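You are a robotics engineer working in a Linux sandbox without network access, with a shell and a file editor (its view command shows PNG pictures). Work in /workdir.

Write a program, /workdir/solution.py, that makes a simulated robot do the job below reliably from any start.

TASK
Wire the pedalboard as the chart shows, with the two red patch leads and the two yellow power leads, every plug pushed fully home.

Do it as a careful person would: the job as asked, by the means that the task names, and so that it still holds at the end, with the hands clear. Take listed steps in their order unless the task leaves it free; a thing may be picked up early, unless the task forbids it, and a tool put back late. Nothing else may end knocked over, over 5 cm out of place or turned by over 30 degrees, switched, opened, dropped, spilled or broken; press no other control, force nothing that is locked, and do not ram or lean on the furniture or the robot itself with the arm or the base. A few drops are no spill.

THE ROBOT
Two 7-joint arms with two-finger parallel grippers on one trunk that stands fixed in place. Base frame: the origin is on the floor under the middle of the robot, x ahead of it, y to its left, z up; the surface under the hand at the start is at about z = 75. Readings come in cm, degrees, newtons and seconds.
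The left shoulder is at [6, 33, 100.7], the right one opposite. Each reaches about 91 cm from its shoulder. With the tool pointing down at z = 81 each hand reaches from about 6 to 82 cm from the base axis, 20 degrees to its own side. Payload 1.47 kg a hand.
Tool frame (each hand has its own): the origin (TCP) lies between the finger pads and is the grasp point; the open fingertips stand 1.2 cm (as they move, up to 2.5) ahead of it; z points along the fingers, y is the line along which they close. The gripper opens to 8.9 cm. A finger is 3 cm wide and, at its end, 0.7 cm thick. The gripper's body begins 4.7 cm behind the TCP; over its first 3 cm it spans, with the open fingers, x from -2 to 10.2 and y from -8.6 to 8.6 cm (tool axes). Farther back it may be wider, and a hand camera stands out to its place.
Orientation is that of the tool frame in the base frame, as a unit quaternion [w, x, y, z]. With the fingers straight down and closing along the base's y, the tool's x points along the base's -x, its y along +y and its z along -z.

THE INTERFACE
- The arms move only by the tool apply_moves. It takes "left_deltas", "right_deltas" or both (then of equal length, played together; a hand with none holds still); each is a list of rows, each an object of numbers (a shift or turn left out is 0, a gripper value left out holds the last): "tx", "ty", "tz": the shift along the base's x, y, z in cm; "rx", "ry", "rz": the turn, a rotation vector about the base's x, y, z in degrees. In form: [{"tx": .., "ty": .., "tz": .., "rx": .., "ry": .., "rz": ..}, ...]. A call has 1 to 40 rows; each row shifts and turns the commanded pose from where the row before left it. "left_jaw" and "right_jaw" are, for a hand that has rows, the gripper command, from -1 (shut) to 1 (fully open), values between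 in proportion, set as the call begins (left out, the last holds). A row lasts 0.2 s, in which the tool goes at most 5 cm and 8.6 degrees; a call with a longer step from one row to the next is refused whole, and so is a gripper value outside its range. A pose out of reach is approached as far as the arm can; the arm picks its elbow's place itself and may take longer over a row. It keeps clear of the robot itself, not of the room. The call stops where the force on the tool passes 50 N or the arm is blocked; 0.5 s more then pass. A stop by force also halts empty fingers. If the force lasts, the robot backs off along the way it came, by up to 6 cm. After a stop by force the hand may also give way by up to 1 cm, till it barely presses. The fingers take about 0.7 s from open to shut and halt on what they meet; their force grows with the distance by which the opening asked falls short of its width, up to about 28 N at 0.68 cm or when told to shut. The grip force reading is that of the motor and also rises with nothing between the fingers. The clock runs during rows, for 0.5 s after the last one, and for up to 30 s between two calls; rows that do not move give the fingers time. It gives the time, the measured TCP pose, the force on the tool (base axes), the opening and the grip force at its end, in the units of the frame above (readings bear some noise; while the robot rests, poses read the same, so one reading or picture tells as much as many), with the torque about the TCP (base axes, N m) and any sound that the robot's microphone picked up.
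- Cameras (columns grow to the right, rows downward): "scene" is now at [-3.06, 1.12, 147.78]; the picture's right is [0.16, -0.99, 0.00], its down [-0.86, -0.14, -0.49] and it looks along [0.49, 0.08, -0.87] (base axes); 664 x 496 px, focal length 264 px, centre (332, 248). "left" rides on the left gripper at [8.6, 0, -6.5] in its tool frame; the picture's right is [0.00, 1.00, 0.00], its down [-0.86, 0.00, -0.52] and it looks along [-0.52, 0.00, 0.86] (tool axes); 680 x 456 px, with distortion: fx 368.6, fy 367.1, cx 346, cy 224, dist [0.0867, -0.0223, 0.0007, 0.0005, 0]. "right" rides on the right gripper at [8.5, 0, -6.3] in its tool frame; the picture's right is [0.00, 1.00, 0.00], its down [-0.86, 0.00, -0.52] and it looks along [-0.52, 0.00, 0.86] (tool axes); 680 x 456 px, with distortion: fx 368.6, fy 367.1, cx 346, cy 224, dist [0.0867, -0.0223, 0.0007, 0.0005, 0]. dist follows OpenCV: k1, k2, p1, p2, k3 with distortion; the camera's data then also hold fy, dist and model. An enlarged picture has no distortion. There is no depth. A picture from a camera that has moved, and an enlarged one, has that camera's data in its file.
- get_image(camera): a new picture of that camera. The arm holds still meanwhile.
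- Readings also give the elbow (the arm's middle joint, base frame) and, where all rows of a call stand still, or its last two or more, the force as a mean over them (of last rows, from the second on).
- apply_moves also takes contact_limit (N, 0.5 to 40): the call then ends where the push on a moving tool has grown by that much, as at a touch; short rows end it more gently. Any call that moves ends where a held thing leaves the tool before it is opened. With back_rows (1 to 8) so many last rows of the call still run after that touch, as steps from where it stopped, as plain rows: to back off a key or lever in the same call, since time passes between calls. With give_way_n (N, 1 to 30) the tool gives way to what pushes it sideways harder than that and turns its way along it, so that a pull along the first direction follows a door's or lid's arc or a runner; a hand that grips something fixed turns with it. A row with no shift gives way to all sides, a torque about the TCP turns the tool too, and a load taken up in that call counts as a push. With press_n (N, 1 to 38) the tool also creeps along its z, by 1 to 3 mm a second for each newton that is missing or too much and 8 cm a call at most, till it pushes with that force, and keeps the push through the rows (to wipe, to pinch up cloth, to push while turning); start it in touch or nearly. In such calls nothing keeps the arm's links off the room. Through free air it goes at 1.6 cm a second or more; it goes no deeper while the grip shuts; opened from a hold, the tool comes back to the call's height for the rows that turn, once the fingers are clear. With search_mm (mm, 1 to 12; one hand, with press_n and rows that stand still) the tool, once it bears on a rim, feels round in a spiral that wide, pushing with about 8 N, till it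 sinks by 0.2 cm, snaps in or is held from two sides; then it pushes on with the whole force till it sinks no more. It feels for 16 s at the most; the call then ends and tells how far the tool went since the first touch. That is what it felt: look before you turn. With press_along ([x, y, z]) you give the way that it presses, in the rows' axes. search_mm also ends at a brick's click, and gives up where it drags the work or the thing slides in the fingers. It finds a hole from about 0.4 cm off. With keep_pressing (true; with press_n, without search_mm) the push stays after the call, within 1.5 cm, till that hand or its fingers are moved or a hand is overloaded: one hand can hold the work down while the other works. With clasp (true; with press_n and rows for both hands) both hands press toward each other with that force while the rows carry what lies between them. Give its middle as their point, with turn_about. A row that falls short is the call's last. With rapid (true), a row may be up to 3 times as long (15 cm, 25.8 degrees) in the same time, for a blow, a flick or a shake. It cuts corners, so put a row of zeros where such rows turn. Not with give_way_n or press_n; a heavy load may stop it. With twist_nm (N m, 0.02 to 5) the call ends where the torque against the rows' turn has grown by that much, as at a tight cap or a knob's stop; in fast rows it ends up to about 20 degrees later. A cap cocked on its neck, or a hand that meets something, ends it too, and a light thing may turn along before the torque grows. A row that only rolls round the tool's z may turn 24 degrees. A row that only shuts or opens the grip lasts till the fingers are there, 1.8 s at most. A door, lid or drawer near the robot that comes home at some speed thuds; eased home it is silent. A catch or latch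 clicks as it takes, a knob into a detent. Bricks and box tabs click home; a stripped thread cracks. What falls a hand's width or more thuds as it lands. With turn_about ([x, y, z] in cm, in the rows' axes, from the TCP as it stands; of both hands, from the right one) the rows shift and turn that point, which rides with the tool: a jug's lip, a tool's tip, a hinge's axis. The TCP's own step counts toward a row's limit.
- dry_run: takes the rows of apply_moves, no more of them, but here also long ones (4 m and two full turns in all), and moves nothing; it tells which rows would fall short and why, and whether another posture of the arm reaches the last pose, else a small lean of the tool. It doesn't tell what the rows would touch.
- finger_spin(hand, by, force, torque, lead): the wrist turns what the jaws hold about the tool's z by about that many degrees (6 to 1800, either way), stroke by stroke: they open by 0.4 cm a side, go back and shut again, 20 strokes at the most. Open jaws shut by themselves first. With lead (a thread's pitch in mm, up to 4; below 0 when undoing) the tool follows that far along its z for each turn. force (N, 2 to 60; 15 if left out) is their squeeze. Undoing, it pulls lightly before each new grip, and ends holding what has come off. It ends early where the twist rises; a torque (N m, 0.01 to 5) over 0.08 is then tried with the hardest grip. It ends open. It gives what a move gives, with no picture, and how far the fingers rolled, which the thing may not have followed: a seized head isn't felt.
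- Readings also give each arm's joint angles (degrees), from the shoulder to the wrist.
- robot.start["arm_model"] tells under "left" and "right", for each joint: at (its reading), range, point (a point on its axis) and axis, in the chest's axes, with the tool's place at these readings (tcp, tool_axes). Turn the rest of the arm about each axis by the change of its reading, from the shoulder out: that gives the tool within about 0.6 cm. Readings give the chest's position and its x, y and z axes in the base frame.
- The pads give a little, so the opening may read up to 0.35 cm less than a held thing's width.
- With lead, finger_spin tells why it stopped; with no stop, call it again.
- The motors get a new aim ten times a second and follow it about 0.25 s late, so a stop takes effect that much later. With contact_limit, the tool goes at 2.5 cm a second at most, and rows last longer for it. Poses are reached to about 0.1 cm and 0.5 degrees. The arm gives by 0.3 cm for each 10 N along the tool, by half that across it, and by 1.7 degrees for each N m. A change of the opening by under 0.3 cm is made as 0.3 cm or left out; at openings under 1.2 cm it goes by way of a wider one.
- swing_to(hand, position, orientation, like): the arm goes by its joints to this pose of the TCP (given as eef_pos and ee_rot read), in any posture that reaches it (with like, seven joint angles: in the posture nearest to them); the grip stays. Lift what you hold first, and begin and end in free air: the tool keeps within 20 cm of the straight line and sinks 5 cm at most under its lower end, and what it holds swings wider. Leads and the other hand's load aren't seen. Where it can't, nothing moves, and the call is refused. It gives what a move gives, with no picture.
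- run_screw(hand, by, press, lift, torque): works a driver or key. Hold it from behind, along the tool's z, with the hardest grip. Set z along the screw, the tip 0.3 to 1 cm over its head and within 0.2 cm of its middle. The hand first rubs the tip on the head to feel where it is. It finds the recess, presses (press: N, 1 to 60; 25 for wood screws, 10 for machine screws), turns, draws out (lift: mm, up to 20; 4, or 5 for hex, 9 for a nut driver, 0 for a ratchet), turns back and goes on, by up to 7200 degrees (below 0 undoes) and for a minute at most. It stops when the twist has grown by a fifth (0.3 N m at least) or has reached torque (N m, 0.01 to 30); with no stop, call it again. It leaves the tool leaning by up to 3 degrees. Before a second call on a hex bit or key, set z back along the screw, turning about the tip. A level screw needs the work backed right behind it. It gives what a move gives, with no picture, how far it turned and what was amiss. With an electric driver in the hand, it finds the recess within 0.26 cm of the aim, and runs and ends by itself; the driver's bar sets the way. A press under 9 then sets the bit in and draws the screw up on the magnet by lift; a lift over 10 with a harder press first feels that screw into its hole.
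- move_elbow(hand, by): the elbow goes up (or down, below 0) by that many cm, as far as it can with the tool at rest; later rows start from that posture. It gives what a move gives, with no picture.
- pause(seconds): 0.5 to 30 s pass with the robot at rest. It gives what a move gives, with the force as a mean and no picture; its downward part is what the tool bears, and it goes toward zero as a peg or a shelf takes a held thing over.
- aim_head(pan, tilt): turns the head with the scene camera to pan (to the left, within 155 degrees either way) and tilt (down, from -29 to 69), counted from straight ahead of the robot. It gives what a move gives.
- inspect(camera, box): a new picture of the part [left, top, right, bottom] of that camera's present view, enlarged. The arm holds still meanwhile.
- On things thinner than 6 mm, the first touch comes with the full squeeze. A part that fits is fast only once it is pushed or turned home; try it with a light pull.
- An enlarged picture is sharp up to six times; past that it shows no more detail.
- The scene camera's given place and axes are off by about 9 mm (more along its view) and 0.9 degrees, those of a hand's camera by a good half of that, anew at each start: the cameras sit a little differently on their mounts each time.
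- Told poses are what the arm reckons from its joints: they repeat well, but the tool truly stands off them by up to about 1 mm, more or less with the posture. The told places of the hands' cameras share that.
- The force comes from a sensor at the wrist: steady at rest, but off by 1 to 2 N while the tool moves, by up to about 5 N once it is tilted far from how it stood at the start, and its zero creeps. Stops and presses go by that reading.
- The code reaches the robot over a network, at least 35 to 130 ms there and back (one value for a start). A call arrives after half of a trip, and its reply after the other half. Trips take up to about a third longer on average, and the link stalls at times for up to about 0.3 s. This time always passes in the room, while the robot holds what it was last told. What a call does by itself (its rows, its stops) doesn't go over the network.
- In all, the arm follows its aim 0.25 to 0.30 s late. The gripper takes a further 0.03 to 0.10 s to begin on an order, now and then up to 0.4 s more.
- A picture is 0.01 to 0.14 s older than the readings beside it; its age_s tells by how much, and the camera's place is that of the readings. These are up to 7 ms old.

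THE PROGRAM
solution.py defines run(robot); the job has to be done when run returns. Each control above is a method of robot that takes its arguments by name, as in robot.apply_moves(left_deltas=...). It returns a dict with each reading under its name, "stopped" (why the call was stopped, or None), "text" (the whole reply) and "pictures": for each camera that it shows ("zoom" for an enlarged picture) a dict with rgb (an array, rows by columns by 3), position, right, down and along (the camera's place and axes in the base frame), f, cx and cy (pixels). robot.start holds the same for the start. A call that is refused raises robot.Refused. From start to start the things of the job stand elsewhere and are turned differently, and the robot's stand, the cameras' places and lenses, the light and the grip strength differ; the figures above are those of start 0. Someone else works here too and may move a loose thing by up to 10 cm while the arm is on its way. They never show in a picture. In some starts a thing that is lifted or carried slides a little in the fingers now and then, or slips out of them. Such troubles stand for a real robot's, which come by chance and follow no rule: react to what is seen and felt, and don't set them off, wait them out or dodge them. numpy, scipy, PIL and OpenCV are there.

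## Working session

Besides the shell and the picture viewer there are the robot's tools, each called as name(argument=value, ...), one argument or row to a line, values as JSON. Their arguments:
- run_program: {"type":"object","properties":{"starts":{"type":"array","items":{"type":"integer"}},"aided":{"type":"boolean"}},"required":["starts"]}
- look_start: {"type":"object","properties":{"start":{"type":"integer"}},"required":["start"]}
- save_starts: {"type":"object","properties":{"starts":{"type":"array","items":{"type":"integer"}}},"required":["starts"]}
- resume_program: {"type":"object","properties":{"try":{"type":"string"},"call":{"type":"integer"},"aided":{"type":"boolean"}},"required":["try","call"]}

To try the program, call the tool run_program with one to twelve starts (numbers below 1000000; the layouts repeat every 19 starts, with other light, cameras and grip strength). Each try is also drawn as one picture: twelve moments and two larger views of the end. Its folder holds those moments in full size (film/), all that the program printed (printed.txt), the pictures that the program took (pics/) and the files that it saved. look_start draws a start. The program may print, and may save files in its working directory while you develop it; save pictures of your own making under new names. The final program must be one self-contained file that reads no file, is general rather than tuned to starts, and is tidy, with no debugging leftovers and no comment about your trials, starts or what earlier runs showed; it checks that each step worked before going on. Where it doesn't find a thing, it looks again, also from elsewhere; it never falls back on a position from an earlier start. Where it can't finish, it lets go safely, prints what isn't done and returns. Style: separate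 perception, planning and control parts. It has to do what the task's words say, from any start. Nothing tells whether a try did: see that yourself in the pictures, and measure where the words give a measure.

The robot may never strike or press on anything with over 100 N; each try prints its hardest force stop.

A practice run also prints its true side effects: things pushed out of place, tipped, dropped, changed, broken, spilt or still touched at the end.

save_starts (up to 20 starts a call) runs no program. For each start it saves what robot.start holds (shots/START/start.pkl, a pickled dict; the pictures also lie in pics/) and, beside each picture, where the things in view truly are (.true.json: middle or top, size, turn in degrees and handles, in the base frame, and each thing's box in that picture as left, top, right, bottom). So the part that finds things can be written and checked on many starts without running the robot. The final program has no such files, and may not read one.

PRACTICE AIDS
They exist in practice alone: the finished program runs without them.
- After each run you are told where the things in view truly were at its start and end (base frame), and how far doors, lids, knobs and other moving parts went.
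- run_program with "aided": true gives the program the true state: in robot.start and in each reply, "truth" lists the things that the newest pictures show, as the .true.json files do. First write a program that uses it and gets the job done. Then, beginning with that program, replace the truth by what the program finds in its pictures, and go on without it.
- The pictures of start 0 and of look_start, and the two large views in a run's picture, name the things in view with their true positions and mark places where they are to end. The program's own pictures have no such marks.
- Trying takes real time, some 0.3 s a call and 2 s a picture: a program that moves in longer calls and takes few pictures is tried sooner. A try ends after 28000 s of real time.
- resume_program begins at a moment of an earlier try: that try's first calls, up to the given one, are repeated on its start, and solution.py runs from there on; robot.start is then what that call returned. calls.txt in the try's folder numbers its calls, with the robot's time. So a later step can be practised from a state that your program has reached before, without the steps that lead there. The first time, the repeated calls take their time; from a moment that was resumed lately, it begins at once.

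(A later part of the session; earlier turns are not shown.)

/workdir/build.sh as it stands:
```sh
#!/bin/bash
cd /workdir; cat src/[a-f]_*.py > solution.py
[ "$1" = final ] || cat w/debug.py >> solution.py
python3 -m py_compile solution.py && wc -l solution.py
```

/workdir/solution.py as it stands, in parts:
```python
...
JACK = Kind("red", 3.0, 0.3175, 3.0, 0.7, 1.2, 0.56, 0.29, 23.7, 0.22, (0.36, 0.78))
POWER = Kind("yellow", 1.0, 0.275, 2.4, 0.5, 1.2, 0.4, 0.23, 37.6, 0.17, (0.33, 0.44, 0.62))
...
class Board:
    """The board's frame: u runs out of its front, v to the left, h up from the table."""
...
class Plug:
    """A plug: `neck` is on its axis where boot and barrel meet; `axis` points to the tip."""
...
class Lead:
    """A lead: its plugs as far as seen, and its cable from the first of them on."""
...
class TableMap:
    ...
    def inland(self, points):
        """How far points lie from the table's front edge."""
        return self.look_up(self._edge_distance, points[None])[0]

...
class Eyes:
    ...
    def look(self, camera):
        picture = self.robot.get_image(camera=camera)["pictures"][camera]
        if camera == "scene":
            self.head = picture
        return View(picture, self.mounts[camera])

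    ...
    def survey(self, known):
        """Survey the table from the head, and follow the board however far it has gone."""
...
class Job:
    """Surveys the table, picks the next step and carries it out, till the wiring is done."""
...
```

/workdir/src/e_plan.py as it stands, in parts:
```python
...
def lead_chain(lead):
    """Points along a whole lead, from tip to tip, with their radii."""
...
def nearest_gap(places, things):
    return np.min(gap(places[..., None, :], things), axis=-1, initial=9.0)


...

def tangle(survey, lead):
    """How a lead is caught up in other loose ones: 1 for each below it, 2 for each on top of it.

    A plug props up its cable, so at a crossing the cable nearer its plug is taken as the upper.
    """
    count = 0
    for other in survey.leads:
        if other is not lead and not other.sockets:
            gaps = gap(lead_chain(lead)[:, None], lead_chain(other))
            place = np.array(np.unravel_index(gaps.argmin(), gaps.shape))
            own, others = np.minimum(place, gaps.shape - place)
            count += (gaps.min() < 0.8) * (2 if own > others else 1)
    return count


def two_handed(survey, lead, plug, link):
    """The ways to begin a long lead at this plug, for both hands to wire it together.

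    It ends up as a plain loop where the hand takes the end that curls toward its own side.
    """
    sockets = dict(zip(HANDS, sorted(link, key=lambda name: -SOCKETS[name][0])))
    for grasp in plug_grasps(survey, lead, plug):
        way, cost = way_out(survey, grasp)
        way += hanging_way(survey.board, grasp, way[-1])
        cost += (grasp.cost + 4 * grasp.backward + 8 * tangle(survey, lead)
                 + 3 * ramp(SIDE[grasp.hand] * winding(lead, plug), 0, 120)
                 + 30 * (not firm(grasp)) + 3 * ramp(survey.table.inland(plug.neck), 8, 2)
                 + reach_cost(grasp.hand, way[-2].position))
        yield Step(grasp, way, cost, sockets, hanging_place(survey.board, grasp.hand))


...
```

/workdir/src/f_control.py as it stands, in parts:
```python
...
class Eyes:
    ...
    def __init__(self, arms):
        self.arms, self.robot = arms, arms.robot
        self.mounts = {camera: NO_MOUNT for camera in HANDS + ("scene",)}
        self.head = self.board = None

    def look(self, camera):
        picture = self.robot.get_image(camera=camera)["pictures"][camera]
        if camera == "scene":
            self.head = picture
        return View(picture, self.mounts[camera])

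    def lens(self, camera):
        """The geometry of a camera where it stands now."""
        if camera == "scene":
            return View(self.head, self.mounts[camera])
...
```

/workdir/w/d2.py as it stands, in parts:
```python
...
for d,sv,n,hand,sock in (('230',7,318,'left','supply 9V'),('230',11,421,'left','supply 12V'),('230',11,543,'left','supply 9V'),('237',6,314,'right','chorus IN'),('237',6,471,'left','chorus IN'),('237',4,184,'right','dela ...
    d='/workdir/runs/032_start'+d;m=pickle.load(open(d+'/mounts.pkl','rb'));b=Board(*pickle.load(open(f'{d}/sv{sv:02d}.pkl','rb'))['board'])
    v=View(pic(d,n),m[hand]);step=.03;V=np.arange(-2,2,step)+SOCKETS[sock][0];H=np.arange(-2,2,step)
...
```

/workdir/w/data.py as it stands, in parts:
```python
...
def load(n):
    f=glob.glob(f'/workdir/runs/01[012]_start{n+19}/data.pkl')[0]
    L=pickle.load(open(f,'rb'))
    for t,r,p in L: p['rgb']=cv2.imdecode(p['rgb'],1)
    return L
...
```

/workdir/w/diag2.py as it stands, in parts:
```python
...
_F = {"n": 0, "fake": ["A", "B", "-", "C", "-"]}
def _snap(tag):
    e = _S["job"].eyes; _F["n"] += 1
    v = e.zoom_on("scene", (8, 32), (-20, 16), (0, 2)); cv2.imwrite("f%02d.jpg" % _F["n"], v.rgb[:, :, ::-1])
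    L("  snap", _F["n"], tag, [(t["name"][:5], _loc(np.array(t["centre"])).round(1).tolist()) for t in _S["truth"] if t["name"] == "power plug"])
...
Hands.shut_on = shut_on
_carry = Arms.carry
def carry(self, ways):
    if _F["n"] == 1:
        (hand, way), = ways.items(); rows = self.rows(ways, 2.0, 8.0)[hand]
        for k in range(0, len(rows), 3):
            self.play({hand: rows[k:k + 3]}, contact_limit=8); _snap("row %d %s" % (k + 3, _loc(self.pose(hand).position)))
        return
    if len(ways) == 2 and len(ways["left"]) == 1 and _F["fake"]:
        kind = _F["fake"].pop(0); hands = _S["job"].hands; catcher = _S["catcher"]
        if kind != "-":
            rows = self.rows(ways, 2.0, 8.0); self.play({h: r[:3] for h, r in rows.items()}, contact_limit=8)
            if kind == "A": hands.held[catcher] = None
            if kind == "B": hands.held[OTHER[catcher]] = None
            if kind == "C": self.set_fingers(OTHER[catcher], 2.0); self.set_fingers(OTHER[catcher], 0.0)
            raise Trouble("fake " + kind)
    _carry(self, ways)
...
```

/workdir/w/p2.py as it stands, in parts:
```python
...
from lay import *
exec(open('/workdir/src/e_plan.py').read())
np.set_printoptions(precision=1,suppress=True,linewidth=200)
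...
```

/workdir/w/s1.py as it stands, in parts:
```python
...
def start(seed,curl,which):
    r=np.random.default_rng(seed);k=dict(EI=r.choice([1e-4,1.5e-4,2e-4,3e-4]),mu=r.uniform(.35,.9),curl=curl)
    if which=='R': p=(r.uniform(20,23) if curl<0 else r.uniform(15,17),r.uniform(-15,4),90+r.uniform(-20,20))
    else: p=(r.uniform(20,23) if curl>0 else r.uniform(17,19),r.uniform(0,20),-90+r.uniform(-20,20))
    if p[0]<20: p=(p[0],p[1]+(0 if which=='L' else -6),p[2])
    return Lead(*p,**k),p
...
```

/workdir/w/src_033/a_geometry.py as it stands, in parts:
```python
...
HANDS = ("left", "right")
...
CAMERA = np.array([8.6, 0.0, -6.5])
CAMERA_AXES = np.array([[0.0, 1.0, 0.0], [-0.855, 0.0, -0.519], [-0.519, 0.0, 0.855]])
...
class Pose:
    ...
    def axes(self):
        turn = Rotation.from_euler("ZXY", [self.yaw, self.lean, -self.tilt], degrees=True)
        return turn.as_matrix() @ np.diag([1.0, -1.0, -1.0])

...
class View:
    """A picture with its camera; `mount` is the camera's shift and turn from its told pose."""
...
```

```bash
cd /workdir && cut -c1-160 runs/036_start230/log.txt | grep -v park | head -12; cat src/c_chart.py; sed -n 1,170p src/b_board.py
```

```text
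  TROUBLE 33 the cameras don't agree on the sockets
  TROUBLE 65 the cameras don't agree on the sockets
  swing right
  TROUBLE 98 the cameras don't agree on the sockets
  swing left
  TROUBLE 131 the cameras don't agree on the sockets
END real 654 s
# ======================================================================================
# Perception: the chart
# ======================================================================================

def box_corners(mask, along):
    """Top left, top right, bottom right and bottom left corner of a box in a picture."""
    pixels = np.argwhere(mask)[:, ::-1].astype(float)
    right, down = pixels @ along, pixels @ np.array([-along[1], along[0]])
    return [pixels[np.argsort(a * right + b * down)[-4:]].mean(0)
            for a, b in ((-1, -1), (1, -1), (1, 1), (-1, 1))]


def flatten_chart(rgb):
    """The chart seen square on, 100 pixels from box to box, for each row of boxes in view."""
    flat_corners = np.array([(100 * k + x, y) for k in range(3)
                             for x, y in ((6, 10), (94, 10), (94, 90), (6, 90))], float)
    blobs = [[(np.argwhere(blob).mean(0)[::-1], blob) for blob in group]
             for group in colour_blobs(rgb, 600)]
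    for row in itertools.product(*blobs):
        orange, blue, green = (middle for middle, _ in row)
        if gap(orange + green, 2 * blue) < 0.15 * gap(orange, green):
            corners = np.concatenate([box_corners(blob, unit(green - orange)) for _, blob in row])
            to_flat, _ = cv2.findHomography(corners, flat_corners)
            if to_flat is not None:
                yield cv2.warpPerspective(white_balanced(rgb), to_flat, (420, 200))


def drawn_links(flat):
    """The pairs of sockets that a wire of their kind's colour joins: down, across and up."""
    hue, saturation, value = cv2.split(cv2.cvtColor(flat, cv2.COLOR_RGB2HSV))
    inked = (saturation > 0.45) & (value > 60)
    wires = {JACK: inked & ((hue < 12) | (hue > 340)), POWER: inked & (hue > 38) & (hue < 68)}
    columns = {name: round(200 - place * 100 / PEDAL_PITCH) for name, (place, _) in SOCKETS.items()}
    top = 98

    def unbroken(run):
        return ndimage.maximum_filter1d(run, 11).all() and run.mean() > 0.75

    links = []
    for a, b in itertools.combinations(SOCKETS, 2):
        kind = SOCKETS[a][1]
        if kind is SOCKETS[b][1]:
            wire = ndimage.maximum_filter(wires[kind], 3)
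            drops = [wire[:, columns[name] - 6:columns[name] + 7].any(1) for name in (a, b)]
            if any(unbroken(wire[row, columns[a]:columns[b]])
                   and all(unbroken(drop[top:row]) for drop in drops) for row in range(108, 168)):
                links.append((a, b))
    return links


def read_chart(rgb):
    """The four pairs of sockets that the chart joins, or None where it can't be read."""
    for flat in flatten_chart(rgb):
        links = drawn_links(flat)
        ends = {name for link in links for name in link}
        if len(links) == 4 and all(sum(SOCKETS[n][1] is kind for n in ends) == 4 for kind in KINDS):
            return links
    return None


# ======================================================================================
# Perception: the board, its sockets and the cameras' mounts
# ======================================================================================

# How far a camera may sit off its told pose: shifts and turns in its own axes.
NO_MOUNT = np.zeros(6)
HAND_PLAY = (0.6, 0.6, 1.0, 0.6, 0.6, 0.6)
HEAD_PLAY = (0.6, 0.6, 1.2, 0.9, 0.9, 0.9)


def white_balanced(rgb):
    """The picture with its palest bright parts made neutral."""
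    rgb = rgb.astype(np.float32)
    paleness = rgb.min(-1)
    white = np.median(rgb[paleness >= np.percentile(paleness, 96)], axis=0) + 1
    return rgb * (200 / white)


def colour_blobs(rgb, least):
    """Masks of the orange, blue and green patches of a picture, one list for each colour."""
    hue, saturation, value = cv2.split(cv2.cvtColor(white_balanced(rgb), cv2.COLOR_RGB2HSV))
    blobs = []
    for low, high, rich in ((12, 40, 0.68), (185, 230, 0.33), (85, 160, 0.3)):
        mask = (hue > low) & (hue < high) & (saturation > rich) & (value > 45)
        labels, count = ndimage.label(ndimage.binary_opening(mask, np.ones((3, 3))))
        sizes = np.bincount(labels.ravel(), minlength=count + 1)
        blobs.append([labels == k for k in range(1, count + 1) if sizes[k] >= least])
    return blobs


def find_board(view):
    """The rough pose of the board from its row of orange, blue and green pedals, or None."""
    step = 0.25
    x, y = np.meshgrid(np.arange(90, 20, -step), np.arange(70, -70, -step), indexing="ij")
    plane = np.dstack([x, y, np.full_like(x, TABLE_Z + PEDAL_HEIGHT)])
    top = view.sample(plane) * (view.margin(plane) > 0)[..., None]
    middles = [[np.array(cv2.minAreaRect(plane[blob][:, :2].astype(np.float32))[0])
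                for blob in blobs if blob.sum() * step ** 2 < 200]
               for blobs in colour_blobs(top, 40 / step ** 2)]
    rows = [(orange, blue, green) for orange, blue, green in itertools.product(*middles)
            if abs(gap(orange, green) - 2 * PEDAL_PITCH) + gap(orange + green, 2 * blue) < 4.5]
    if not rows:
        return None
    orange, blue, green = min(rows, key=lambda row: row[1][0])
    yaw = wrap(yaw_of(orange - green) - 90)
    middle = Board(*(orange + blue + green) / 3, TABLE_Z, yaw)
    return Board(*middle.at(3.3, -PEDAL_PITCH / 2), yaw)


def ring_scores(image, step):
    """For each kind of socket, how well its rings fit round each pixel (-1 to 1)."""
    smooth = cv2.GaussianBlur(np.sqrt(image + 4), (0, 0), 1.0)
    gx, gy = cv2.Sobel(smooth, -1, 1, 0) / 8, cv2.Sobel(smooth, -1, 0, 1) / 8
    even, odd = (gx * gx - gy * gy).sum(-1), (2 * gx * gy).sum(-1)
    norm = np.hypot(even, odd) + 0.01
    reach = int(0.9 / step)
    y, x = np.mgrid[-reach:reach + 1, -reach:reach + 1]
    radius, angle = np.hypot(x, y), np.arctan2(y, x)
    scores = {}
    for kind in KINDS:
        weight = sum(np.exp(-0.5 * (radius - ring / step) ** 2) / ring for ring in kind.rings)
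        weight /= weight.sum()
        scores[kind] = (cv2.filter2D(even / norm, -1, weight * np.cos(2 * angle))
                        + cv2.filter2D(odd / norm, -1, weight * np.sin(2 * angle)))
    return scores


def find_rings(view, board, slack):
    """The sockets seen on the board's front, each as its kind and v + ih from the row's middle."""
    step = 0.03
    v = np.arange(-24 - slack, 24 + slack, step)
    h = np.arange(-1.2 - slack, 1.2 + slack, step)
    front = board.at(0.0, v[None, :], SOCKET_HEIGHT + h[:, None])
    scores = ring_scores(view.sample(front), step)
    best = np.maximum(scores[JACK], scores[POWER]) * (view.margin(front) > 10)
    labels, _ = ndimage.label(best > 0.55)
    rings = []
    for rows, columns in ndimage.find_objects(labels):
        peak = best[rows, columns]
        if peak.max() > 0.68:
            i, j = ndimage.center_of_mass(np.maximum(peak - 0.8 * peak.max(), 0))
            kind = max(KINDS, key=lambda k: scores[k][rows, columns].max())
            rings.append((kind, complex(v[columns.start] + j * step, h[rows.start] + i * step)))
    return rings


def find_sockets(view, board, slack):
    """Pixels of the open sockets, by name; each is sought within `slack` of its place."""
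    matches = [(name, place, seen) for kind, seen in find_rings(view, board, slack)
               for name, (place, wanted) in SOCKETS.items()
               if kind is wanted and abs(seen - place) < slack]
    if slack > 1:
        rows = [[]]
        for (_, place_a, a), (_, place_b, b) in itertools.combinations(matches, 2):
            if abs(place_a - place_b) > 4 and abs((a - b) / (place_a - place_b) - 1) < 0.16:
                scale = (a - b) / (place_a - place_b)
                rows.append([m for m in matches if abs(a + scale * (m[1] - place_a) - m[2]) < 0.35])
        matches = max(rows, key=lambda row: sum(1 - 0.02 * abs(m[2] - m[1]) for m in row))
        matches = matches if len(matches) >= 4 else []
    return {name: view.project(board.at(0.0, seen.real, SOCKET_HEIGHT + seen.imag))
            for name, _, seen in matches}


def socket_misses(sightings, board, mount):
    """Errors of (picture, socket pixels) pairs against a board pose, in mm at the socket."""
    misses = [np.zeros((0, 2))]
    for picture, found in sightings:
        if found:
            view = View(picture, mount)
            points = np.array([board.socket(name) for name in found])
            scale = 10 * np.linalg.norm(points - view.position, axis=1)[:, None] / view.focal
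            misses.append((view.project(points) - list(found.values())) * scale)
    return np.concatenate(misses)


@dataclass
class Fit:
    """A board pose and camera mount, with the number of socket sightings that bear them out."""
    board: Board
    mount: np.ndarray
    support: int


def fit_sockets(pictures, board, mount, board_play, mount_play, slacks):
    """Fit the board pose and a camera's mount to the sockets in that camera's pictures.

    The two plays say how far each number may be expected to lie from the value given.
    """
    start = np.r_[board.x, board.y, board.table, board.yaw, mount]
    play = np.r_[board_play, mount_play]
    change = np.zeros(10)

    def unpack(change):
        values = start + change * play
        return Board(*values[:4]), values[4:]

    for slack in slacks:
        board, mount = unpack(change)
        sightings = [(p, find_sockets(View(p, mount), board, slack)) for p in pictures]
        for outlier in (3 * slack, 0.3):
            change = optimize.least_squares(
                lambda c: np.r_[socket_misses(sightings, *unpack(c)).ravel(), 0.15 * c],
                change, loss="cauchy", f_scale=outlier).x
    board, mount = unpack(change)
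    misses = np.linalg.norm(socket_misses(sightings, board, mount), axis=1)
    return Fit(board, mount, int((misses < 0.7).sum()))


def first_fit(picture, board):
    """The board as one picture of a hand's camera shows it, from a pose that may be well off."""
    fits = [fit_sockets([picture], Board(*board.at(u, 0), board.yaw), NO_MOUNT, (3, 3, 0, 3),
                        HAND_PLAY, (7, 0.6)) for u in (0, -2, 2, -4, 4)]
    return max(fits, key=lambda fit: fit.support).board


def fit_rig(pictures, board):
    """The board by both hands' pictures and each camera's mount by it; None if they disagree."""
    fits = {hand: fit_sockets(pictures[hand], board, NO_MOUNT, (3, 3, 0, 3), HAND_PLAY, (4, 0.5))
            for hand in HANDS}
    left, right = fits["left"].board, fits["right"].board
    board = Board(*np.mean([astuple(left), astuple(right)], axis=0))
    fits = {hand: fit_sockets(pictures[hand], board, fit.mount, np.zeros(4), HAND_PLAY, (0.6,))
            for hand, fit in fits.items()}
    fits["scene"] = fit_sockets(pictures["scene"], board, NO_MOUNT, np.zeros(4), HEAD_PLAY,
                                (7, 0.5))
    if min(fit.support for fit in fits.values()) < 16 or left.moved_from(right) > 0.7:
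        return None
    return board, {camera: fit.mount for camera, fit in fits.items()}
```

```bash
cd /workdir && cat > w/resume.py <<'EOF'

# ---- diagnostic: take the calibration from an earlier try ----
def _prepare(self):
    d = _pk.load(open(RESUME, "rb")); e = self.eyes
    e.mounts = _pk.load(open(RESUME.rsplit("/", 1)[0] + "/mounts.pkl", "rb")); e.board = Board(*d["board"]); e.look("scene")
    K = {"red": JACK, "yellow": POWER}
    self.known = [Lead(K[l[0][0]], [Plug(K[c], n, a, s) for c, n, a, s in l], None) for l in d["known"] if l]
    self.hands.snapped = {s for l in self.known for s in l.sockets}
    self.links = [('fuzz OUT','chorus IN'),('chorus DC','supply 9V'),('chorus OUT','delay IN'),('delay DC','supply 12V')]
Job.prepare = _prepare
EOF
python3 - <<'EOF'
import pickle,re
d=pickle.load(open('/workdir/runs/035_start230/sv06.pkl','rb')); m=pickle.load(open('/workdir/runs/035_start230/mounts.pkl','rb'))
print(d['board'])
EOF
cat > w/mkres.py <<'EOF'
# usage: mkres.py runs/X/svNN.pkl  -> prints a self-contained prepare override
import pickle,sys,numpy as np
f=sys.argv[1];d=pickle.load(open(f,'rb'));m=pickle.load(open(f.rsplit('/',1)[0]+'/mounts.pkl','rb'))
s=open('/workdir/w/resume.py').read()
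s=s.replace('_pk.load(open(RESUME, "rb"))',repr(dict(board=[float(x) for x in d['board']],known=[[(c,n.tolist(),a.tolist(),k) for c,n,a,k in l] for l in d['known']])))
s=s.replace('_pk.load(open(RESUME.rsplit("/", 1)[0] + "/mounts.pkl", "rb"))','{k: np.array(v) for k, v in %r.items()}'%{k:v.tolist() for k,v in m.items()})
print(s.replace('Plug(K[c], n, a, s)','Plug(K[c], np.array(n), np.array(a), s)'))
EOF
./build.sh && cat w/diag2.py >> solution.py && python3 w/mkres.py runs/035_start230/sv06.pkl >> solution.py && python3 -m py_compile solution.py
```

```text
(np.float64(47.594740786497354), np.float64(-2.8213361152266296), np.float64(75.04), np.float64(1.3621882191423436))
2181 solution.py
```

resume_program(
  try="runs/035_start230",
  call=222,
  aided=true,
)

```text
start 230: the program crashed; ended at 645 s after 136 calls; force stops 0; side effects: none; picture: runs/037_start230/film.png
truly, at the start (base frame, cm): red patch lead middle [41.2, 9.7, 75.4]; jack plug middle [42.3, 0.1, 75.7], turned 169.0 degrees; jack plug middle [36.4, 1.3, 75.7], turned 169.0 degrees; red patch lead middle [42.3, -23.0, 75.4]; jack plug middle [36.8, -15.0, 75.7], turned 16.0 degrees; jack plug middle [42.6, -13.4, 75.7], turned 16.0 degrees; yellow power lead middle [27.5, 1.1, 75.2]; power plug middle [28.6, -10.3, 75.5], turned 177.0 degrees; power plug middle [22.6, -10.0, 75.5], turned 177.0 degrees; yellow power lead middle [26.9, -12.3, 75.3]; power plug middle [23.4, -0.8, 75.5], turned -2.0 degrees; power plug middle [29.4, -1.0, 75.5], turned -2.0 degrees; pedalboard middle [53.7, -2.6, 79.7], turned -89.0 degrees; purple key switch middle [40.7, -47.8, 76.5], turned -180.0 degrees; orange key switch middle [49.1, -47.8, 76.5], turned -90.0 degrees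; switch rack middle [44.9, -50.0, 75.5], turned -90.0 degrees
truly, at the end (base frame, cm): red patch lead middle [37.5, 9.3, 79.5]; jack plug middle [46.6, 12.0, 80.4], turned -89.0 degrees; jack plug middle [46.7, 7.2, 80.4], turned -89.0 degrees; red patch lead middle [38.9, -1.5, 79.2]; jack plug middle [47.1, -5.2, 80.4], turned -89.0 degrees; jack plug middle [46.9, -0.4, 80.4], turned -89.0 degrees; yellow power lead middle [33.9, -0.7, 77.0]; power plug middle [37.4, -9.3, 75.5], turned -63.0 degrees; power plug middle [39.0, 13.6, 75.6], turned 12.0 degrees; yellow power lead middle [27.9, -11.6, 75.3]; power plug middle [27.3, 0.1, 75.5], turned -15.0 degrees; power plug middle [29.7, -0.5, 75.5], turned -1.0 degrees; pedalboard middle [53.7, -2.6, 79.7], turned -89.0 degrees; purple key switch middle [40.7, -47.8, 76.5], turned -180.0 degrees; orange key switch middle [49.1, -47.8, 76.5], turned -90.0 degrees; switch rack middle [44.9, -50.0, 75.5], turned -90.0 degrees
Traceback (most recent call last):
  File "solution.py", line 2180, in run
    _run(_Spy(robot)); L("END real %.0f s" % (_time.time() - _S["t0"]))
    ~~~~^^^^^^^^^^^^^
  File "solution.py", line 2069, in run
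    for item in Job(robot).work():
                ~~~~~~~~~~~~~~~^^
  File "solution.py", line 2062, in work
    if self.advance(survey):
       ~~~~~~~~~~~~^^^^^^^^
  File "solution.py", line 2044, in advance
    self.carry_out(survey, step)
    ~~~~~~~~~~~~~~^^^^^^^^^^^^^^
  File "solution.py", line 2084, in g
    r = f(*a, **k)
  File "solution.py", line 2014, in carry_out
    self.wire(survey, step, wired)
    ~~~~~~~~~^^^^^^^^^^^^^^^^^^^^^
  File "solution.py", line 1995, in wire
    hands.plug_in(hand, step.sockets[hand])
    ~~~~~~~~~~~~~^^^^^^^^^^^^^^^^^^^^^^^^^^
  File "solution.py", line 2084, in g
    r = f(*a, **k)
  File "solution.py", line 1918, in plug_in
    plug = self.held[hand] = eyes.held_plug(hand, self.held[hand], socket)
                             ~~~~~~~~~~~~~~^^^^^^^^^^^^^^^^^^^^^^^^^^^^^^^
  File "solution.py", line 1736, in held_plug
    view = self.zoom(OTHER[hand], np.array(around))
  File "solution.py", line 1646, in zoom
    reply = self.robot.inspect(camera=camera, box=self.lens(camera).box(points))
                                                  ~~~~~~~~~^^^^^^^^
  File "solution.py", line 1641, in lens
    return View(dict(self.robot.start["pictures"][camera], right=right, down=down, along=along,
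                     ~~~~~~~~~~~~~~~~~~~~~~~~~~~~^^^^^^^^
KeyError: 'right'
```

```bash
cd /workdir && python3 - <<'EOF'
p='src/f_control.py'; s=open(p).read()
def rep(a,b):
    global s
    assert s.count(a)==1,(s.count(a),a)
    s=s.replace(a,b)
rep('''        self.head = self.board = None

    def look(self, camera):
        picture = self.robot.get_image(camera=camera)["pictures"][camera]
        if camera == "scene":
            self.head = picture
        return View(picture, self.mounts[camera])
''','''        self.latest = {}         # each camera's last whole picture
        self.board = None

    def look(self, camera):
        self.latest[camera] = self.robot.get_image(camera=camera)["pictures"][camera]
        return View(self.latest[camera], self.mounts[camera])
''')
rep('''        if camera == "scene":
            return View(self.head, self.mounts[camera])
        pose = self.arms.pose(camera)
        right, down, along = CAMERA_AXES @ pose.axes.T
        return View(dict(self.robot.start["pictures"][camera], right=right, down=down, along=along,
                         position=pose.position + pose.axes @ CAMERA), self.mounts[camera])
''','''        picture = dict(self.latest[camera])
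        if camera in HANDS:
            pose = self.arms.pose(camera)
            picture.update(zip(("right", "down", "along"), CAMERA_AXES @ pose.axes.T),
                           position=pose.position + pose.axes @ CAMERA)
        return View(picture, self.mounts[camera])
''')
open(p,'w').write(s)
EOF
sed -i 's/e.look("scene")/[e.look(c) for c in ("scene",) + HANDS]/' w/resume.py
grep -v park runs/037_start230/log.txt | sed 's/power//g; s/[()'"'"']//g' | cut -c1-170; python3 w/tile.py w/t.png 4 0.55 runs/037_start230/f0[1-8].jpg
```

```text
  TROUBLE 13 the sockets arent in view
SURVEY 1 call 21 t 445.3 board 47.82 -2.93 1.58 [r:fuzz OUT-chorus IN, r:chorus OUT-delay IN, y:24.2,1.5,88-18.3,1.2,88, y:25.1,-5.6,-94-20.7,-5.6,-113] {fuzz OUT: 0.1, c
STEP y 20.7,-5.6,-113 left -111/2.1 -> chorus DC+supply 9V HANG w-199 @18.8,7.4  c22.8
  close 20.8,-5.3,-112
  snap 1 ploughed [, [21.3, -6.3, 0.5], , [25.4, -6.4, 0.5], , [24.3, 2.8, 0.5], , [18.5, 2.4, 0.5]]
  snap 2 row 3 [21.03 -5.99  6.54] [, [21.3, -6.5, 4.4], , [25.4, -6.4, 0.5], , [24.3, 2.8, 0.5], , [18.6, 2.0, 2.0]]
  snap 3 row 6 [21.04 -6.03 12.23] [, [21.3, -6.5, 10.1], , [25.6, -6.4, 0.5], , [24.3, 2.8, 0.5], , [18.4, 2.9, 0.5]]
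  snap 4 row 9 [21.02 -6.   18.08] [, [21.3, -6.5, 15.9], , [25.9, -6.3, 0.5], , [24.3, 2.8, 0.5], , [18.3, 2.9, 0.5]]
  snap 5 row 12 [20.84 -4.61 23.53] [, [21.2, -5.1, 21.4], , [26.1, -6.3, 0.6], , [24.3, 2.8, 0.5], , [18.3, 2.9, 0.5]]
  snap 6 row 15 [20.73 -3.2  28.98] [, [21.0, -3.7, 26.8], , [26.4, -6.1, 0.6], , [24.3, 2.8, 0.5], , [18.3, 2.9, 0.5]]
  snap 7 row 18 [20.52 -1.8  34.45] [, [20.8, -2.3, 32.4], , [26.9, -5.9, 0.6], , [24.3, 2.8, 0.5], , [18.3, 2.9, 0.5]]
  snap 8 row 21 [20.41 -0.42 39.96] [, [20.6, -0.9, 37.8], , [21.8, -2.0, 1.8], , [21.3, 3.8, 0.5], , [18.3, 2.9, 0.5]]
  snap 9 row 24 [20.24  0.97 42.67] [, [20.4, 0.6, 40.5], , [20.1, 2.1, 3.1], , [19.7, 3.4, 0.5], , [18.3, 3.0, 0.5]]
  snap 10 row 27 [19.98  2.44 43.9 ] [, [20.1, 2.2, 41.8], , [20.8, 5.2, 4.5], , [20.4, 3.6, 0.5], , [18.0, 2.9, 0.5]]
  snap 11 row 30 [19.9   3.86 45.29] [, [19.9, 3.8, 43.1], , [21.9, 7.1, 6.0], , [20.4, 3.6, 0.5], , [18.0, 2.9, 0.5]]
  snap 12 row 33 [19.72  5.36 46.57] [, [19.8, 5.4, 44.4], , [23.4, 8.2, 7.6], , [20.4, 3.6, 0.5], , [18.0, 2.9, 0.5]]
  snap 13 row 36 [19.64  6.72 47.82] [, [19.8, 6.8, 45.7], , [24.8, 8.4, 9.1], , [20.4, 3.6, 0.5], , [18.0, 2.9, 0.5]]
  snap 14 row 39 [19.38  8.19 49.11] [, [19.8, 8.2, 47.0], , [25.5, 8.1, 10.7], , [20.4, 3.6, 0.5], , [18.0, 2.9, 0.5]]
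  snap 15 row 42 [19.26  9.62 50.39] [, [19.8, 9.5, 48.3], , [25.6, 7.5, 12.3], , [20.4, 3.6, 0.5], , [18.0, 2.9, 0.5]]
  snap 16 row 45 [19.08 11.09 51.63] [, [19.6, 10.7, 49.6], , [25.0, 6.8, 13.8], , [20.4, 3.6, 0.5], , [18.0, 2.9, 0.5]]
  snap 17 row 48 [18.96 12.47 52.98] [, [19.4, 11.9, 50.9], , [23.8, 6.5, 15.4], , [20.4, 3.6, 0.5], , [18.0, 2.9, 0.5]]
  snap 18 row 51 [18.78 13.88 54.25] [, [19.1, 13.1, 52.2], , [21.8, 6.5, 16.9], , [20.4, 3.6, 0.5], , [18.0, 2.9, 0.5]]
  snap 19 row 54 [18.71 14.43 54.7 ] [, [18.9, 13.5, 52.7], , [20.3, 6.8, 17.5], , [20.4, 3.6, 0.5], , [18.0, 2.9, 0.5]]
  hang 1 [-0.69 -0.48  1.4 ] err [-0.76 -0.38  1.54] true [ 0.08 -0.1  -0.14] 16 0.3s
  hang 2 [-0.72 -0.45  1.45] err [-0.79 -0.35  1.59] true [ 0.08 -0.1  -0.14] 16 0.3s
  TROUBLE 77 the fingers shut to 0.75 cm
  hang 3 [-1.04 -0.55  1.37] err [-0.72 -0.35  1.51] true [-0.32 -0.2  -0.14] 17 0.2s
  hang 4 [-1.04 -0.54  1.37] err [-0.72 -0.34  1.51] true [-0.32 -0.2  -0.14] 17 0.3s
  caught True 0.99 [25.7, 2.5, -3.3, 153.3, 96.7, 87.2, 23.9] [1.3, -34.4, 7.5, 100.9, 40.4, 103.9, 111.0]
  TROUBLE 88 fake A
  REHANG left [0.99, 0.99]
  hang 5 [-0.29  0.01  1.5 ] err [-0.87 -0.49  1.74] true [ 0.58  0.5  -0.24] 18 0.3s
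  hang 6 [-0.29  0.02  1.48] err [-0.87 -0.48  1.72] true [ 0.58  0.5  -0.24] 18 0.3s
  TROUBLE 100 the fingers shut to 0.72 cm
  hang 7 [-0.65 -0.12  1.21] err [-0.73 -0.42  1.55] true [ 0.08  0.3  -0.34] 17 0.2s
  hang 8 [-0.73 -0.13  1.44] err [-0.8  -0.43  1.78] true [ 0.08  0.3  -0.34] 17 0.3s
  TROUBLE 110 the fingers shut to 0.75 cm
  hang 9 [-0.89 -0.21  1.26] err [-0.76 -0.41  1.6 ] true [-0.12  0.2  -0.34] 17 0.3s
  hang 10 [-0.89 -0.22  1.26] err [-0.77 -0.42  1.6 ] true [-0.12  0.2  -0.34] 17 0.3s
  TROUBLE 121 the fingers shut to 0.75 cm
  PUTDOWN [right] [0.75]
  [122] ["stopped in row 15 right hand: the force on the tool changed by as much as was asked; the commanded pose now lies on the rows line, as far along as the tool got"
  TROUBLE 122 stopped in row 15 right hand: the force on the tool changed by as much as was asked; the commanded pose now lies on the rows line, as far along as the tool 
  PUTDOWN [left] [0.96]
```

View /workdir/w/t.png

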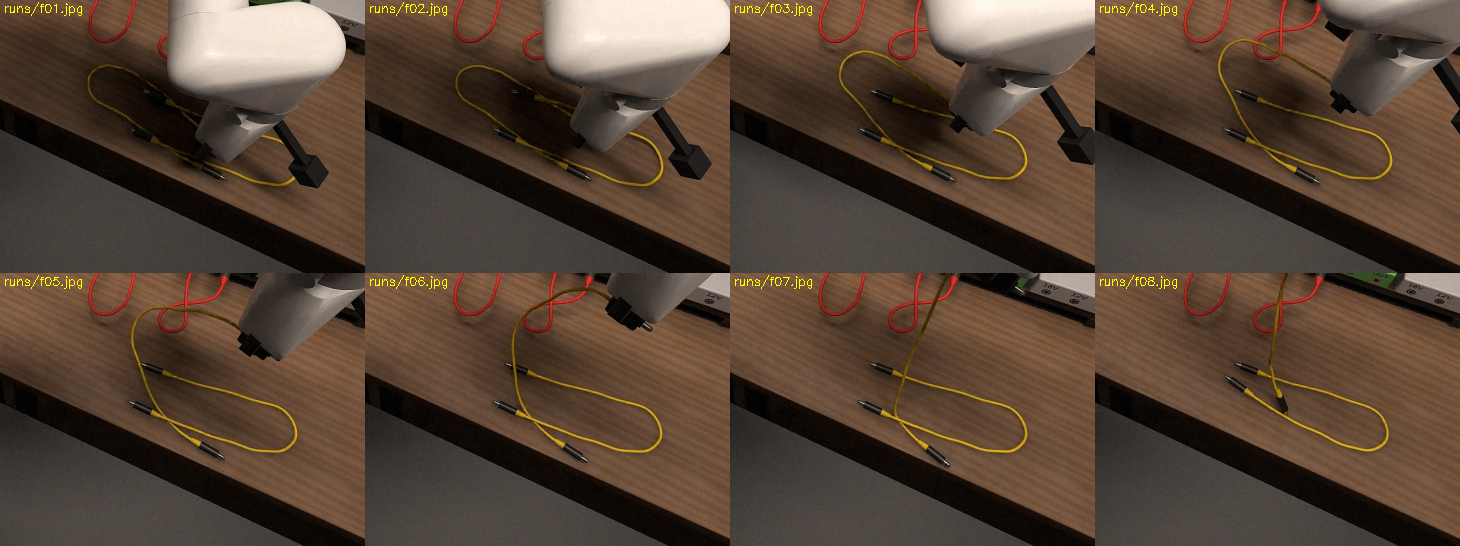

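```bash
cd /workdir && python3 - <<'EOF'
p='src/e_plan.py'; s=open(p).read()
def rep(a,b):
    global s
    assert s.count(a)==1,(s.count(a),a)
    s=s.replace(a,b)
a=s.index('def tangle(survey'); b=s.index('def two_handed(')
s=s[:a]+'''def tangle(survey, lead):
    """How many loose leads cross this one; those that it may push off the table count double."""
    chain, count = lead_chain(lead), 0
    for other in survey.leads:
        if other is not lead and not other.sockets:
            points = lead_chain(other)
            own, others = (survey.table.inland(each[:, :3]).min() for each in (chain, points))
            count += (nearest_gap(chain, points).min() < 0.8) * (2 if others < min(own, 6) else 1)
    return count


'''+s[b:]
open(p,'w').write(s)
s=open('w/diag2.py').read()
a=s.index('def _snap'); b=s.index('_carry = ')
s=s[:a]+s[b:]
a=s.index('    if _F["n"] == 1'); b=s.index('    if len(ways) == 2')
s=s[:a]+s[b:]
open('w/diag3.py','w').write(s)
EOF
./build.sh && python3 w/p2.py runs/033_start230/sv08.pkl runs/033_start249/sv07.pkl runs/035_start230/sv06.pkl runs/035_start211/sv06.pkl runs/035_start249/sv07.pkl; cat w/diag3.py >> solution.py; python3 -m py_compile solution.py
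```

```text
2176 solution.py
33_start230/sv08.pkl 1.5 0.4 y(19,-6,-96)>choru @(19,7) l-95/2.1+6.0 c17.5 | y(19,-6,-96)>choru @(19,-1) r-95/2.1+6.0 c21.0 | y(19,-6,-96)>choruB @(19,7) l85/2.1+6.0 c21.7
33_start249/sv07.pkl 1.5 0.4 y(19,-6,-95)>choru @(19,7) l-95/2.1+6.0 c19.6 | y(19,-6,-95)>choru @(19,-1) r-95/2.1+6.0 c23.1 | y(19,-6,-95)>choruB @(19,7) l85/2.1+6.0 c23.8
35_start230/sv06.pkl 1.4 0.4 y(21,-6,-114)>choru @(19,7) l-113/2.1 c15.1 | y(21,-6,-114)>choruB @(19,7) l67/2.1 c19.1 | y(21,-6,-114)>choru @(19,-1) r-113/2.1 c19.9
35_start211/sv06.pkl 1.5 0.4 y(20,-6,-103)>choru @(19,7) l-103/2.4+4.0 c15.7 | y(20,-6,-103)>choru @(19,-1) r-103/2.4+4.0 c19.7 | y(20,-6,-103)>choruB @(19,7) l77/2.4+4.0 c19.8
35_start249/sv07.pkl 1.4 0.4 y(20,-6,-106)>choru @(19,7) l-105/1.8 c16.1 | y(20,-6,-106)>choruB @(19,7) l75/1.8 c20.2 | y(20,-6,-106)>choru @(19,-1) r-105/1.8 c20.3
```

run_program(
  starts=[230,249,192,154],
  aided=true,
)

```text
start 230: the program ran to its end; ended at 1600 s after 751 calls; force stops 0; side effects: none; picture: runs/038_start230/film.png
truly, at the start (base frame, cm): red patch lead middle [41.2, 9.7, 75.4]; jack plug middle [42.3, 0.1, 75.7], turned 169.0 degrees; jack plug middle [36.4, 1.3, 75.7], turned 169.0 degrees; red patch lead middle [42.3, -23.0, 75.4]; jack plug middle [36.8, -15.0, 75.7], turned 16.0 degrees; jack plug middle [42.6, -13.4, 75.7], turned 16.0 degrees; yellow power lead middle [27.5, 1.1, 75.2]; power plug middle [28.6, -10.3, 75.5], turned 177.0 degrees; power plug middle [22.6, -10.0, 75.5], turned 177.0 degrees; yellow power lead middle [26.9, -12.3, 75.3]; power plug middle [23.4, -0.8, 75.5], turned -2.0 degrees; power plug middle [29.4, -1.0, 75.5], turned -2.0 degrees; pedalboard middle [53.7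, -2.6, 79.7], turned -89.0 degrees; purple key switch middle [40.7, -47.8, 76.5], turned -180.0 degrees; orange key switch middle [49.1, -47.8, 76.5], turned -90.0 degrees; switch rack middle [44.9, -50.0, 75.5], turned -90.0 degrees
truly, at the end (base frame, cm): red patch lead middle [38.4, 8.6, 79.5]; jack plug middle [47.3, 11.7, 80.4], turned -86.0 degrees; jack plug middle [47.6, 6.9, 80.4], turned -86.0 degrees; red patch lead middle [40.0, -2.6, 79.0]; jack plug middle [48.4, -5.4, 80.4], turned -87.0 degrees; jack plug middle [48.2, -0.7, 80.4], turned -85.0 degrees; yellow power lead middle [39.8, -15.9, 77.7]; power plug middle [48.9, -21.7, 80.4], turned 94.0 degrees; power plug middle [48.0, -9.3, 80.4], turned -87.0 degrees; yellow power lead middle [30.4, -10.9, 75.3]; power plug middle [30.9, 0.8, 75.5], turned -22.0 degrees; power plug middle [33.3, -0.2, 75.5], turned 0.0 degrees; purple key switch middle [40.7, -47.8, 76.5], turned -180.0 degrees; blue key switch middle [44.9, -52.2, 76.5], turned 0.0 degrees; switch rack middle [44.9, -50.0, 75.5], turned -90.0 degrees; orange key switch middle [49.1, -47.8, 76.5], turned -90.0 degrees
Not done: no lead joins chorus DC and supply 9V

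start 249: the program ran to its end; ended at 1049 s after 474 calls; force stops 0; side effects: none; picture: runs/038_start249/film.png
truly, at the start (base frame, cm): red patch lead middle [41.2, 9.7, 75.4]; jack plug middle [42.3, 0.1, 75.7], turned 169.0 degrees; jack plug middle [36.4, 1.3, 75.7], turned 169.0 degrees; red patch lead middle [42.3, -23.0, 75.4]; jack plug middle [36.8, -15.0, 75.7], turned 16.0 degrees; jack plug middle [42.6, -13.4, 75.7], turned 16.0 degrees; yellow power lead middle [27.5, 1.1, 75.2]; power plug middle [28.6, -10.3, 75.5], turned 177.0 degrees; power plug middle [22.6, -10.0, 75.5], turned 177.0 degrees; yellow power lead middle [26.9, -12.3, 75.3]; power plug middle [23.4, -0.8, 75.5], turned -2.0 degrees; power plug middle [29.4, -1.0, 75.5], turned -2.0 degrees; pedalboard middle [53.7, -2.6, 79.7], turned -89.0 degrees; purple key switch middle [40.7, -47.8, 76.5], turned -180.0 degrees; orange key switch middle [49.1, -47.8, 76.5], turned -90.0 degrees; wiring chart middle [75.8, 2.8, 88.3], turned -98.0 degrees
truly, at the end (base frame, cm): red patch lead middle [37.9, 9.1, 79.0]; jack plug middle [46.8, 12.0, 80.4], turned -88.0 degrees; jack plug middle [47.0, 7.2, 80.4], turned -88.0 degrees; red patch lead middle [39.1, -1.6, 79.3]; jack plug middle [47.4, -5.2, 80.4], turned -89.0 degrees; jack plug middle [47.2, -0.5, 80.4], turned -88.0 degrees; yellow power lead middle [38.1, -9.7, 77.6]; power plug middle [47.0, -25.2, 80.4], turned -90.0 degrees; yellow power lead middle [36.9, -8.4, 76.3]; power plug middle [46.8, -9.1, 80.4], turned -88.0 degrees; power plug middle [46.3, -3.8, 75.5], turned -94.0 degrees; purple key switch middle [40.7, -47.8, 76.5], turned -180.0 degrees; blue key switch middle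 [44.9, -52.2, 76.5], turned 0.0 degrees; switch rack middle [44.9, -50.0, 75.5], turned -90.0 degrees; orange key switch middle [49.1, -47.8, 76.5], turned -90.0 degrees; keypad case middle [45.9, -66.0, 76.7], turned -90.0 degrees
Not done: no lead joins chorus DC and supply 9V
Not done: no lead joins delay DC and supply 12V

start 192: the program ran to its end; ended at 1135 s after 575 calls; force stops 0; side effects: pedal power a on the floor; pedal power b on the floor; picture: runs/038_start192/film.png
truly, at the start (base frame, cm): red patch lead middle [41.2, 9.7, 75.4]; jack plug middle [42.3, 0.1, 75.7], turned 169.0 degrees; jack plug middle [36.4, 1.3, 75.7], turned 169.0 degrees; red patch lead middle [42.3, -23.0, 75.4]; jack plug middle [36.8, -15.0, 75.7], turned 16.0 degrees; jack plug middle [42.6, -13.4, 75.7], turned 16.0 degrees; yellow power lead middle [27.5, 1.1, 75.2]; power plug middle [28.6, -10.3, 75.5], turned 177.0 degrees; power plug middle [22.6, -10.0, 75.5], turned 177.0 degrees; yellow power lead middle [26.9, -12.3, 75.3]; power plug middle [23.4, -0.8, 75.5], turned -2.0 degrees; power plug middle [29.4, -1.0, 75.5], turned -2.0 degrees; pedalboard middle [53.7, -2.6, 79.7], turned -89.0 degrees
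truly, at the end (base frame, cm): red patch lead middle [37.8, 9.2, 79.5]; jack plug middle [46.8, 12.0, 80.4], turned -88.0 degrees; jack plug middle [47.0, 7.2, 80.4], turned -88.0 degrees; red patch lead middle [39.2, -1.7, 79.2]; jack plug middle [47.4, -5.2, 80.4], turned -89.0 degrees; jack plug middle [47.2, -0.4, 80.4], turned -88.0 degrees; yellow power lead middle [21.1, 0.7, 5.5]; yellow power lead middle [37.0, -8.0, 78.1]; power plug middle [46.4, 3.3, 80.4], turned 93.0 degrees; power plug middle [45.9, -14.1, 75.6], turned -43.0 degrees; purple key switch middle [40.7, -47.8, 76.5], turned -180.0 degrees; blue key switch middle [44.9, -52.2, 76.5], turned 0.0 degrees; switch rack middle [44.9, -50.0, 75.5], turned -90.0 degrees; orange key switch middle [49.1, -47.8, 76.5], turned -90.0 degrees; keypad case middle [45.9, -66.0, 76.7], turned -90.0 degrees
Not done: no lead joins chorus DC and supply 9V
Not done: no lead joins delay DC and supply 12V
Not done: the plug in supply 9V isn't fully home

start 154: the program ran to its end; ended at 1418 s after 616 calls; force stops 0; side effects: none; picture: runs/038_start154/film.png
truly, at the start (base frame, cm): red patch lead middle [41.2, 9.7, 75.4]; jack plug middle [42.3, 0.1, 75.7], turned 169.0 degrees; jack plug middle [36.4, 1.3, 75.7], turned 169.0 degrees; red patch lead middle [42.3, -23.0, 75.4]; jack plug middle [36.8, -15.0, 75.7], turned 16.0 degrees; jack plug middle [42.6, -13.4, 75.7], turned 16.0 degrees; yellow power lead middle [27.5, 1.1, 75.2]; power plug middle [28.6, -10.3, 75.5], turned 177.0 degrees; power plug middle [22.6, -10.0, 75.5], turned 177.0 degrees; yellow power lead middle [26.9, -12.3, 75.3]; power plug middle [23.4, -0.8, 75.5], turned -2.0 degrees;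 power plug middle [29.4, -1.0, 75.5], turned -2.0 degrees; pedalboard middle [53.7, -2.6, 79.7], turned -89.0 degrees; purple key switch middle [40.7, -47.8, 76.5], turned -180.0 degrees; orange key switch middle [49.1, -47.8, 76.5], turned -90.0 degrees; switch rack middle [44.9, -50.0, 75.5], turned -90.0 degrees
truly, at the end (base frame, cm): red patch lead middle [37.6, 9.3, 79.5]; jack plug middle [46.7, 12.0, 80.4], turned -89.0 degrees; jack plug middle [46.8, 7.2, 80.4], turned -89.0 degrees; red patch lead middle [39.0, -1.6, 78.9]; jack plug middle [47.1, -5.2, 80.4], turned -89.0 degrees; jack plug middle [47.0, -0.4, 80.4], turned -88.0 degrees; yellow power lead middle [40.8, -9.9, 78.6]; power plug middle [46.6, -9.0, 80.4], turned 92.0 degrees; power plug middle [46.8, -21.4, 80.4], turned -88.0 degrees; yellow power lead middle [38.5, -11.3, 78.5]; power plug middle [46.3, 3.4, 80.4], turned -89.0 degrees; power plug middle [46.9, -25.2, 80.4], turned -88.0 degrees; purple key switch middle [40.7, -47.8, 76.5], turned -180.0 degrees; blue key switch middle [44.9, -52.2, 76.5], turned 0.0 degrees; switch rack middle [44.9, -50.0, 75.5], turned -90.0 degrees; orange key switch middle [49.1, -47.8, 76.5], turned -90.0 degrees
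```

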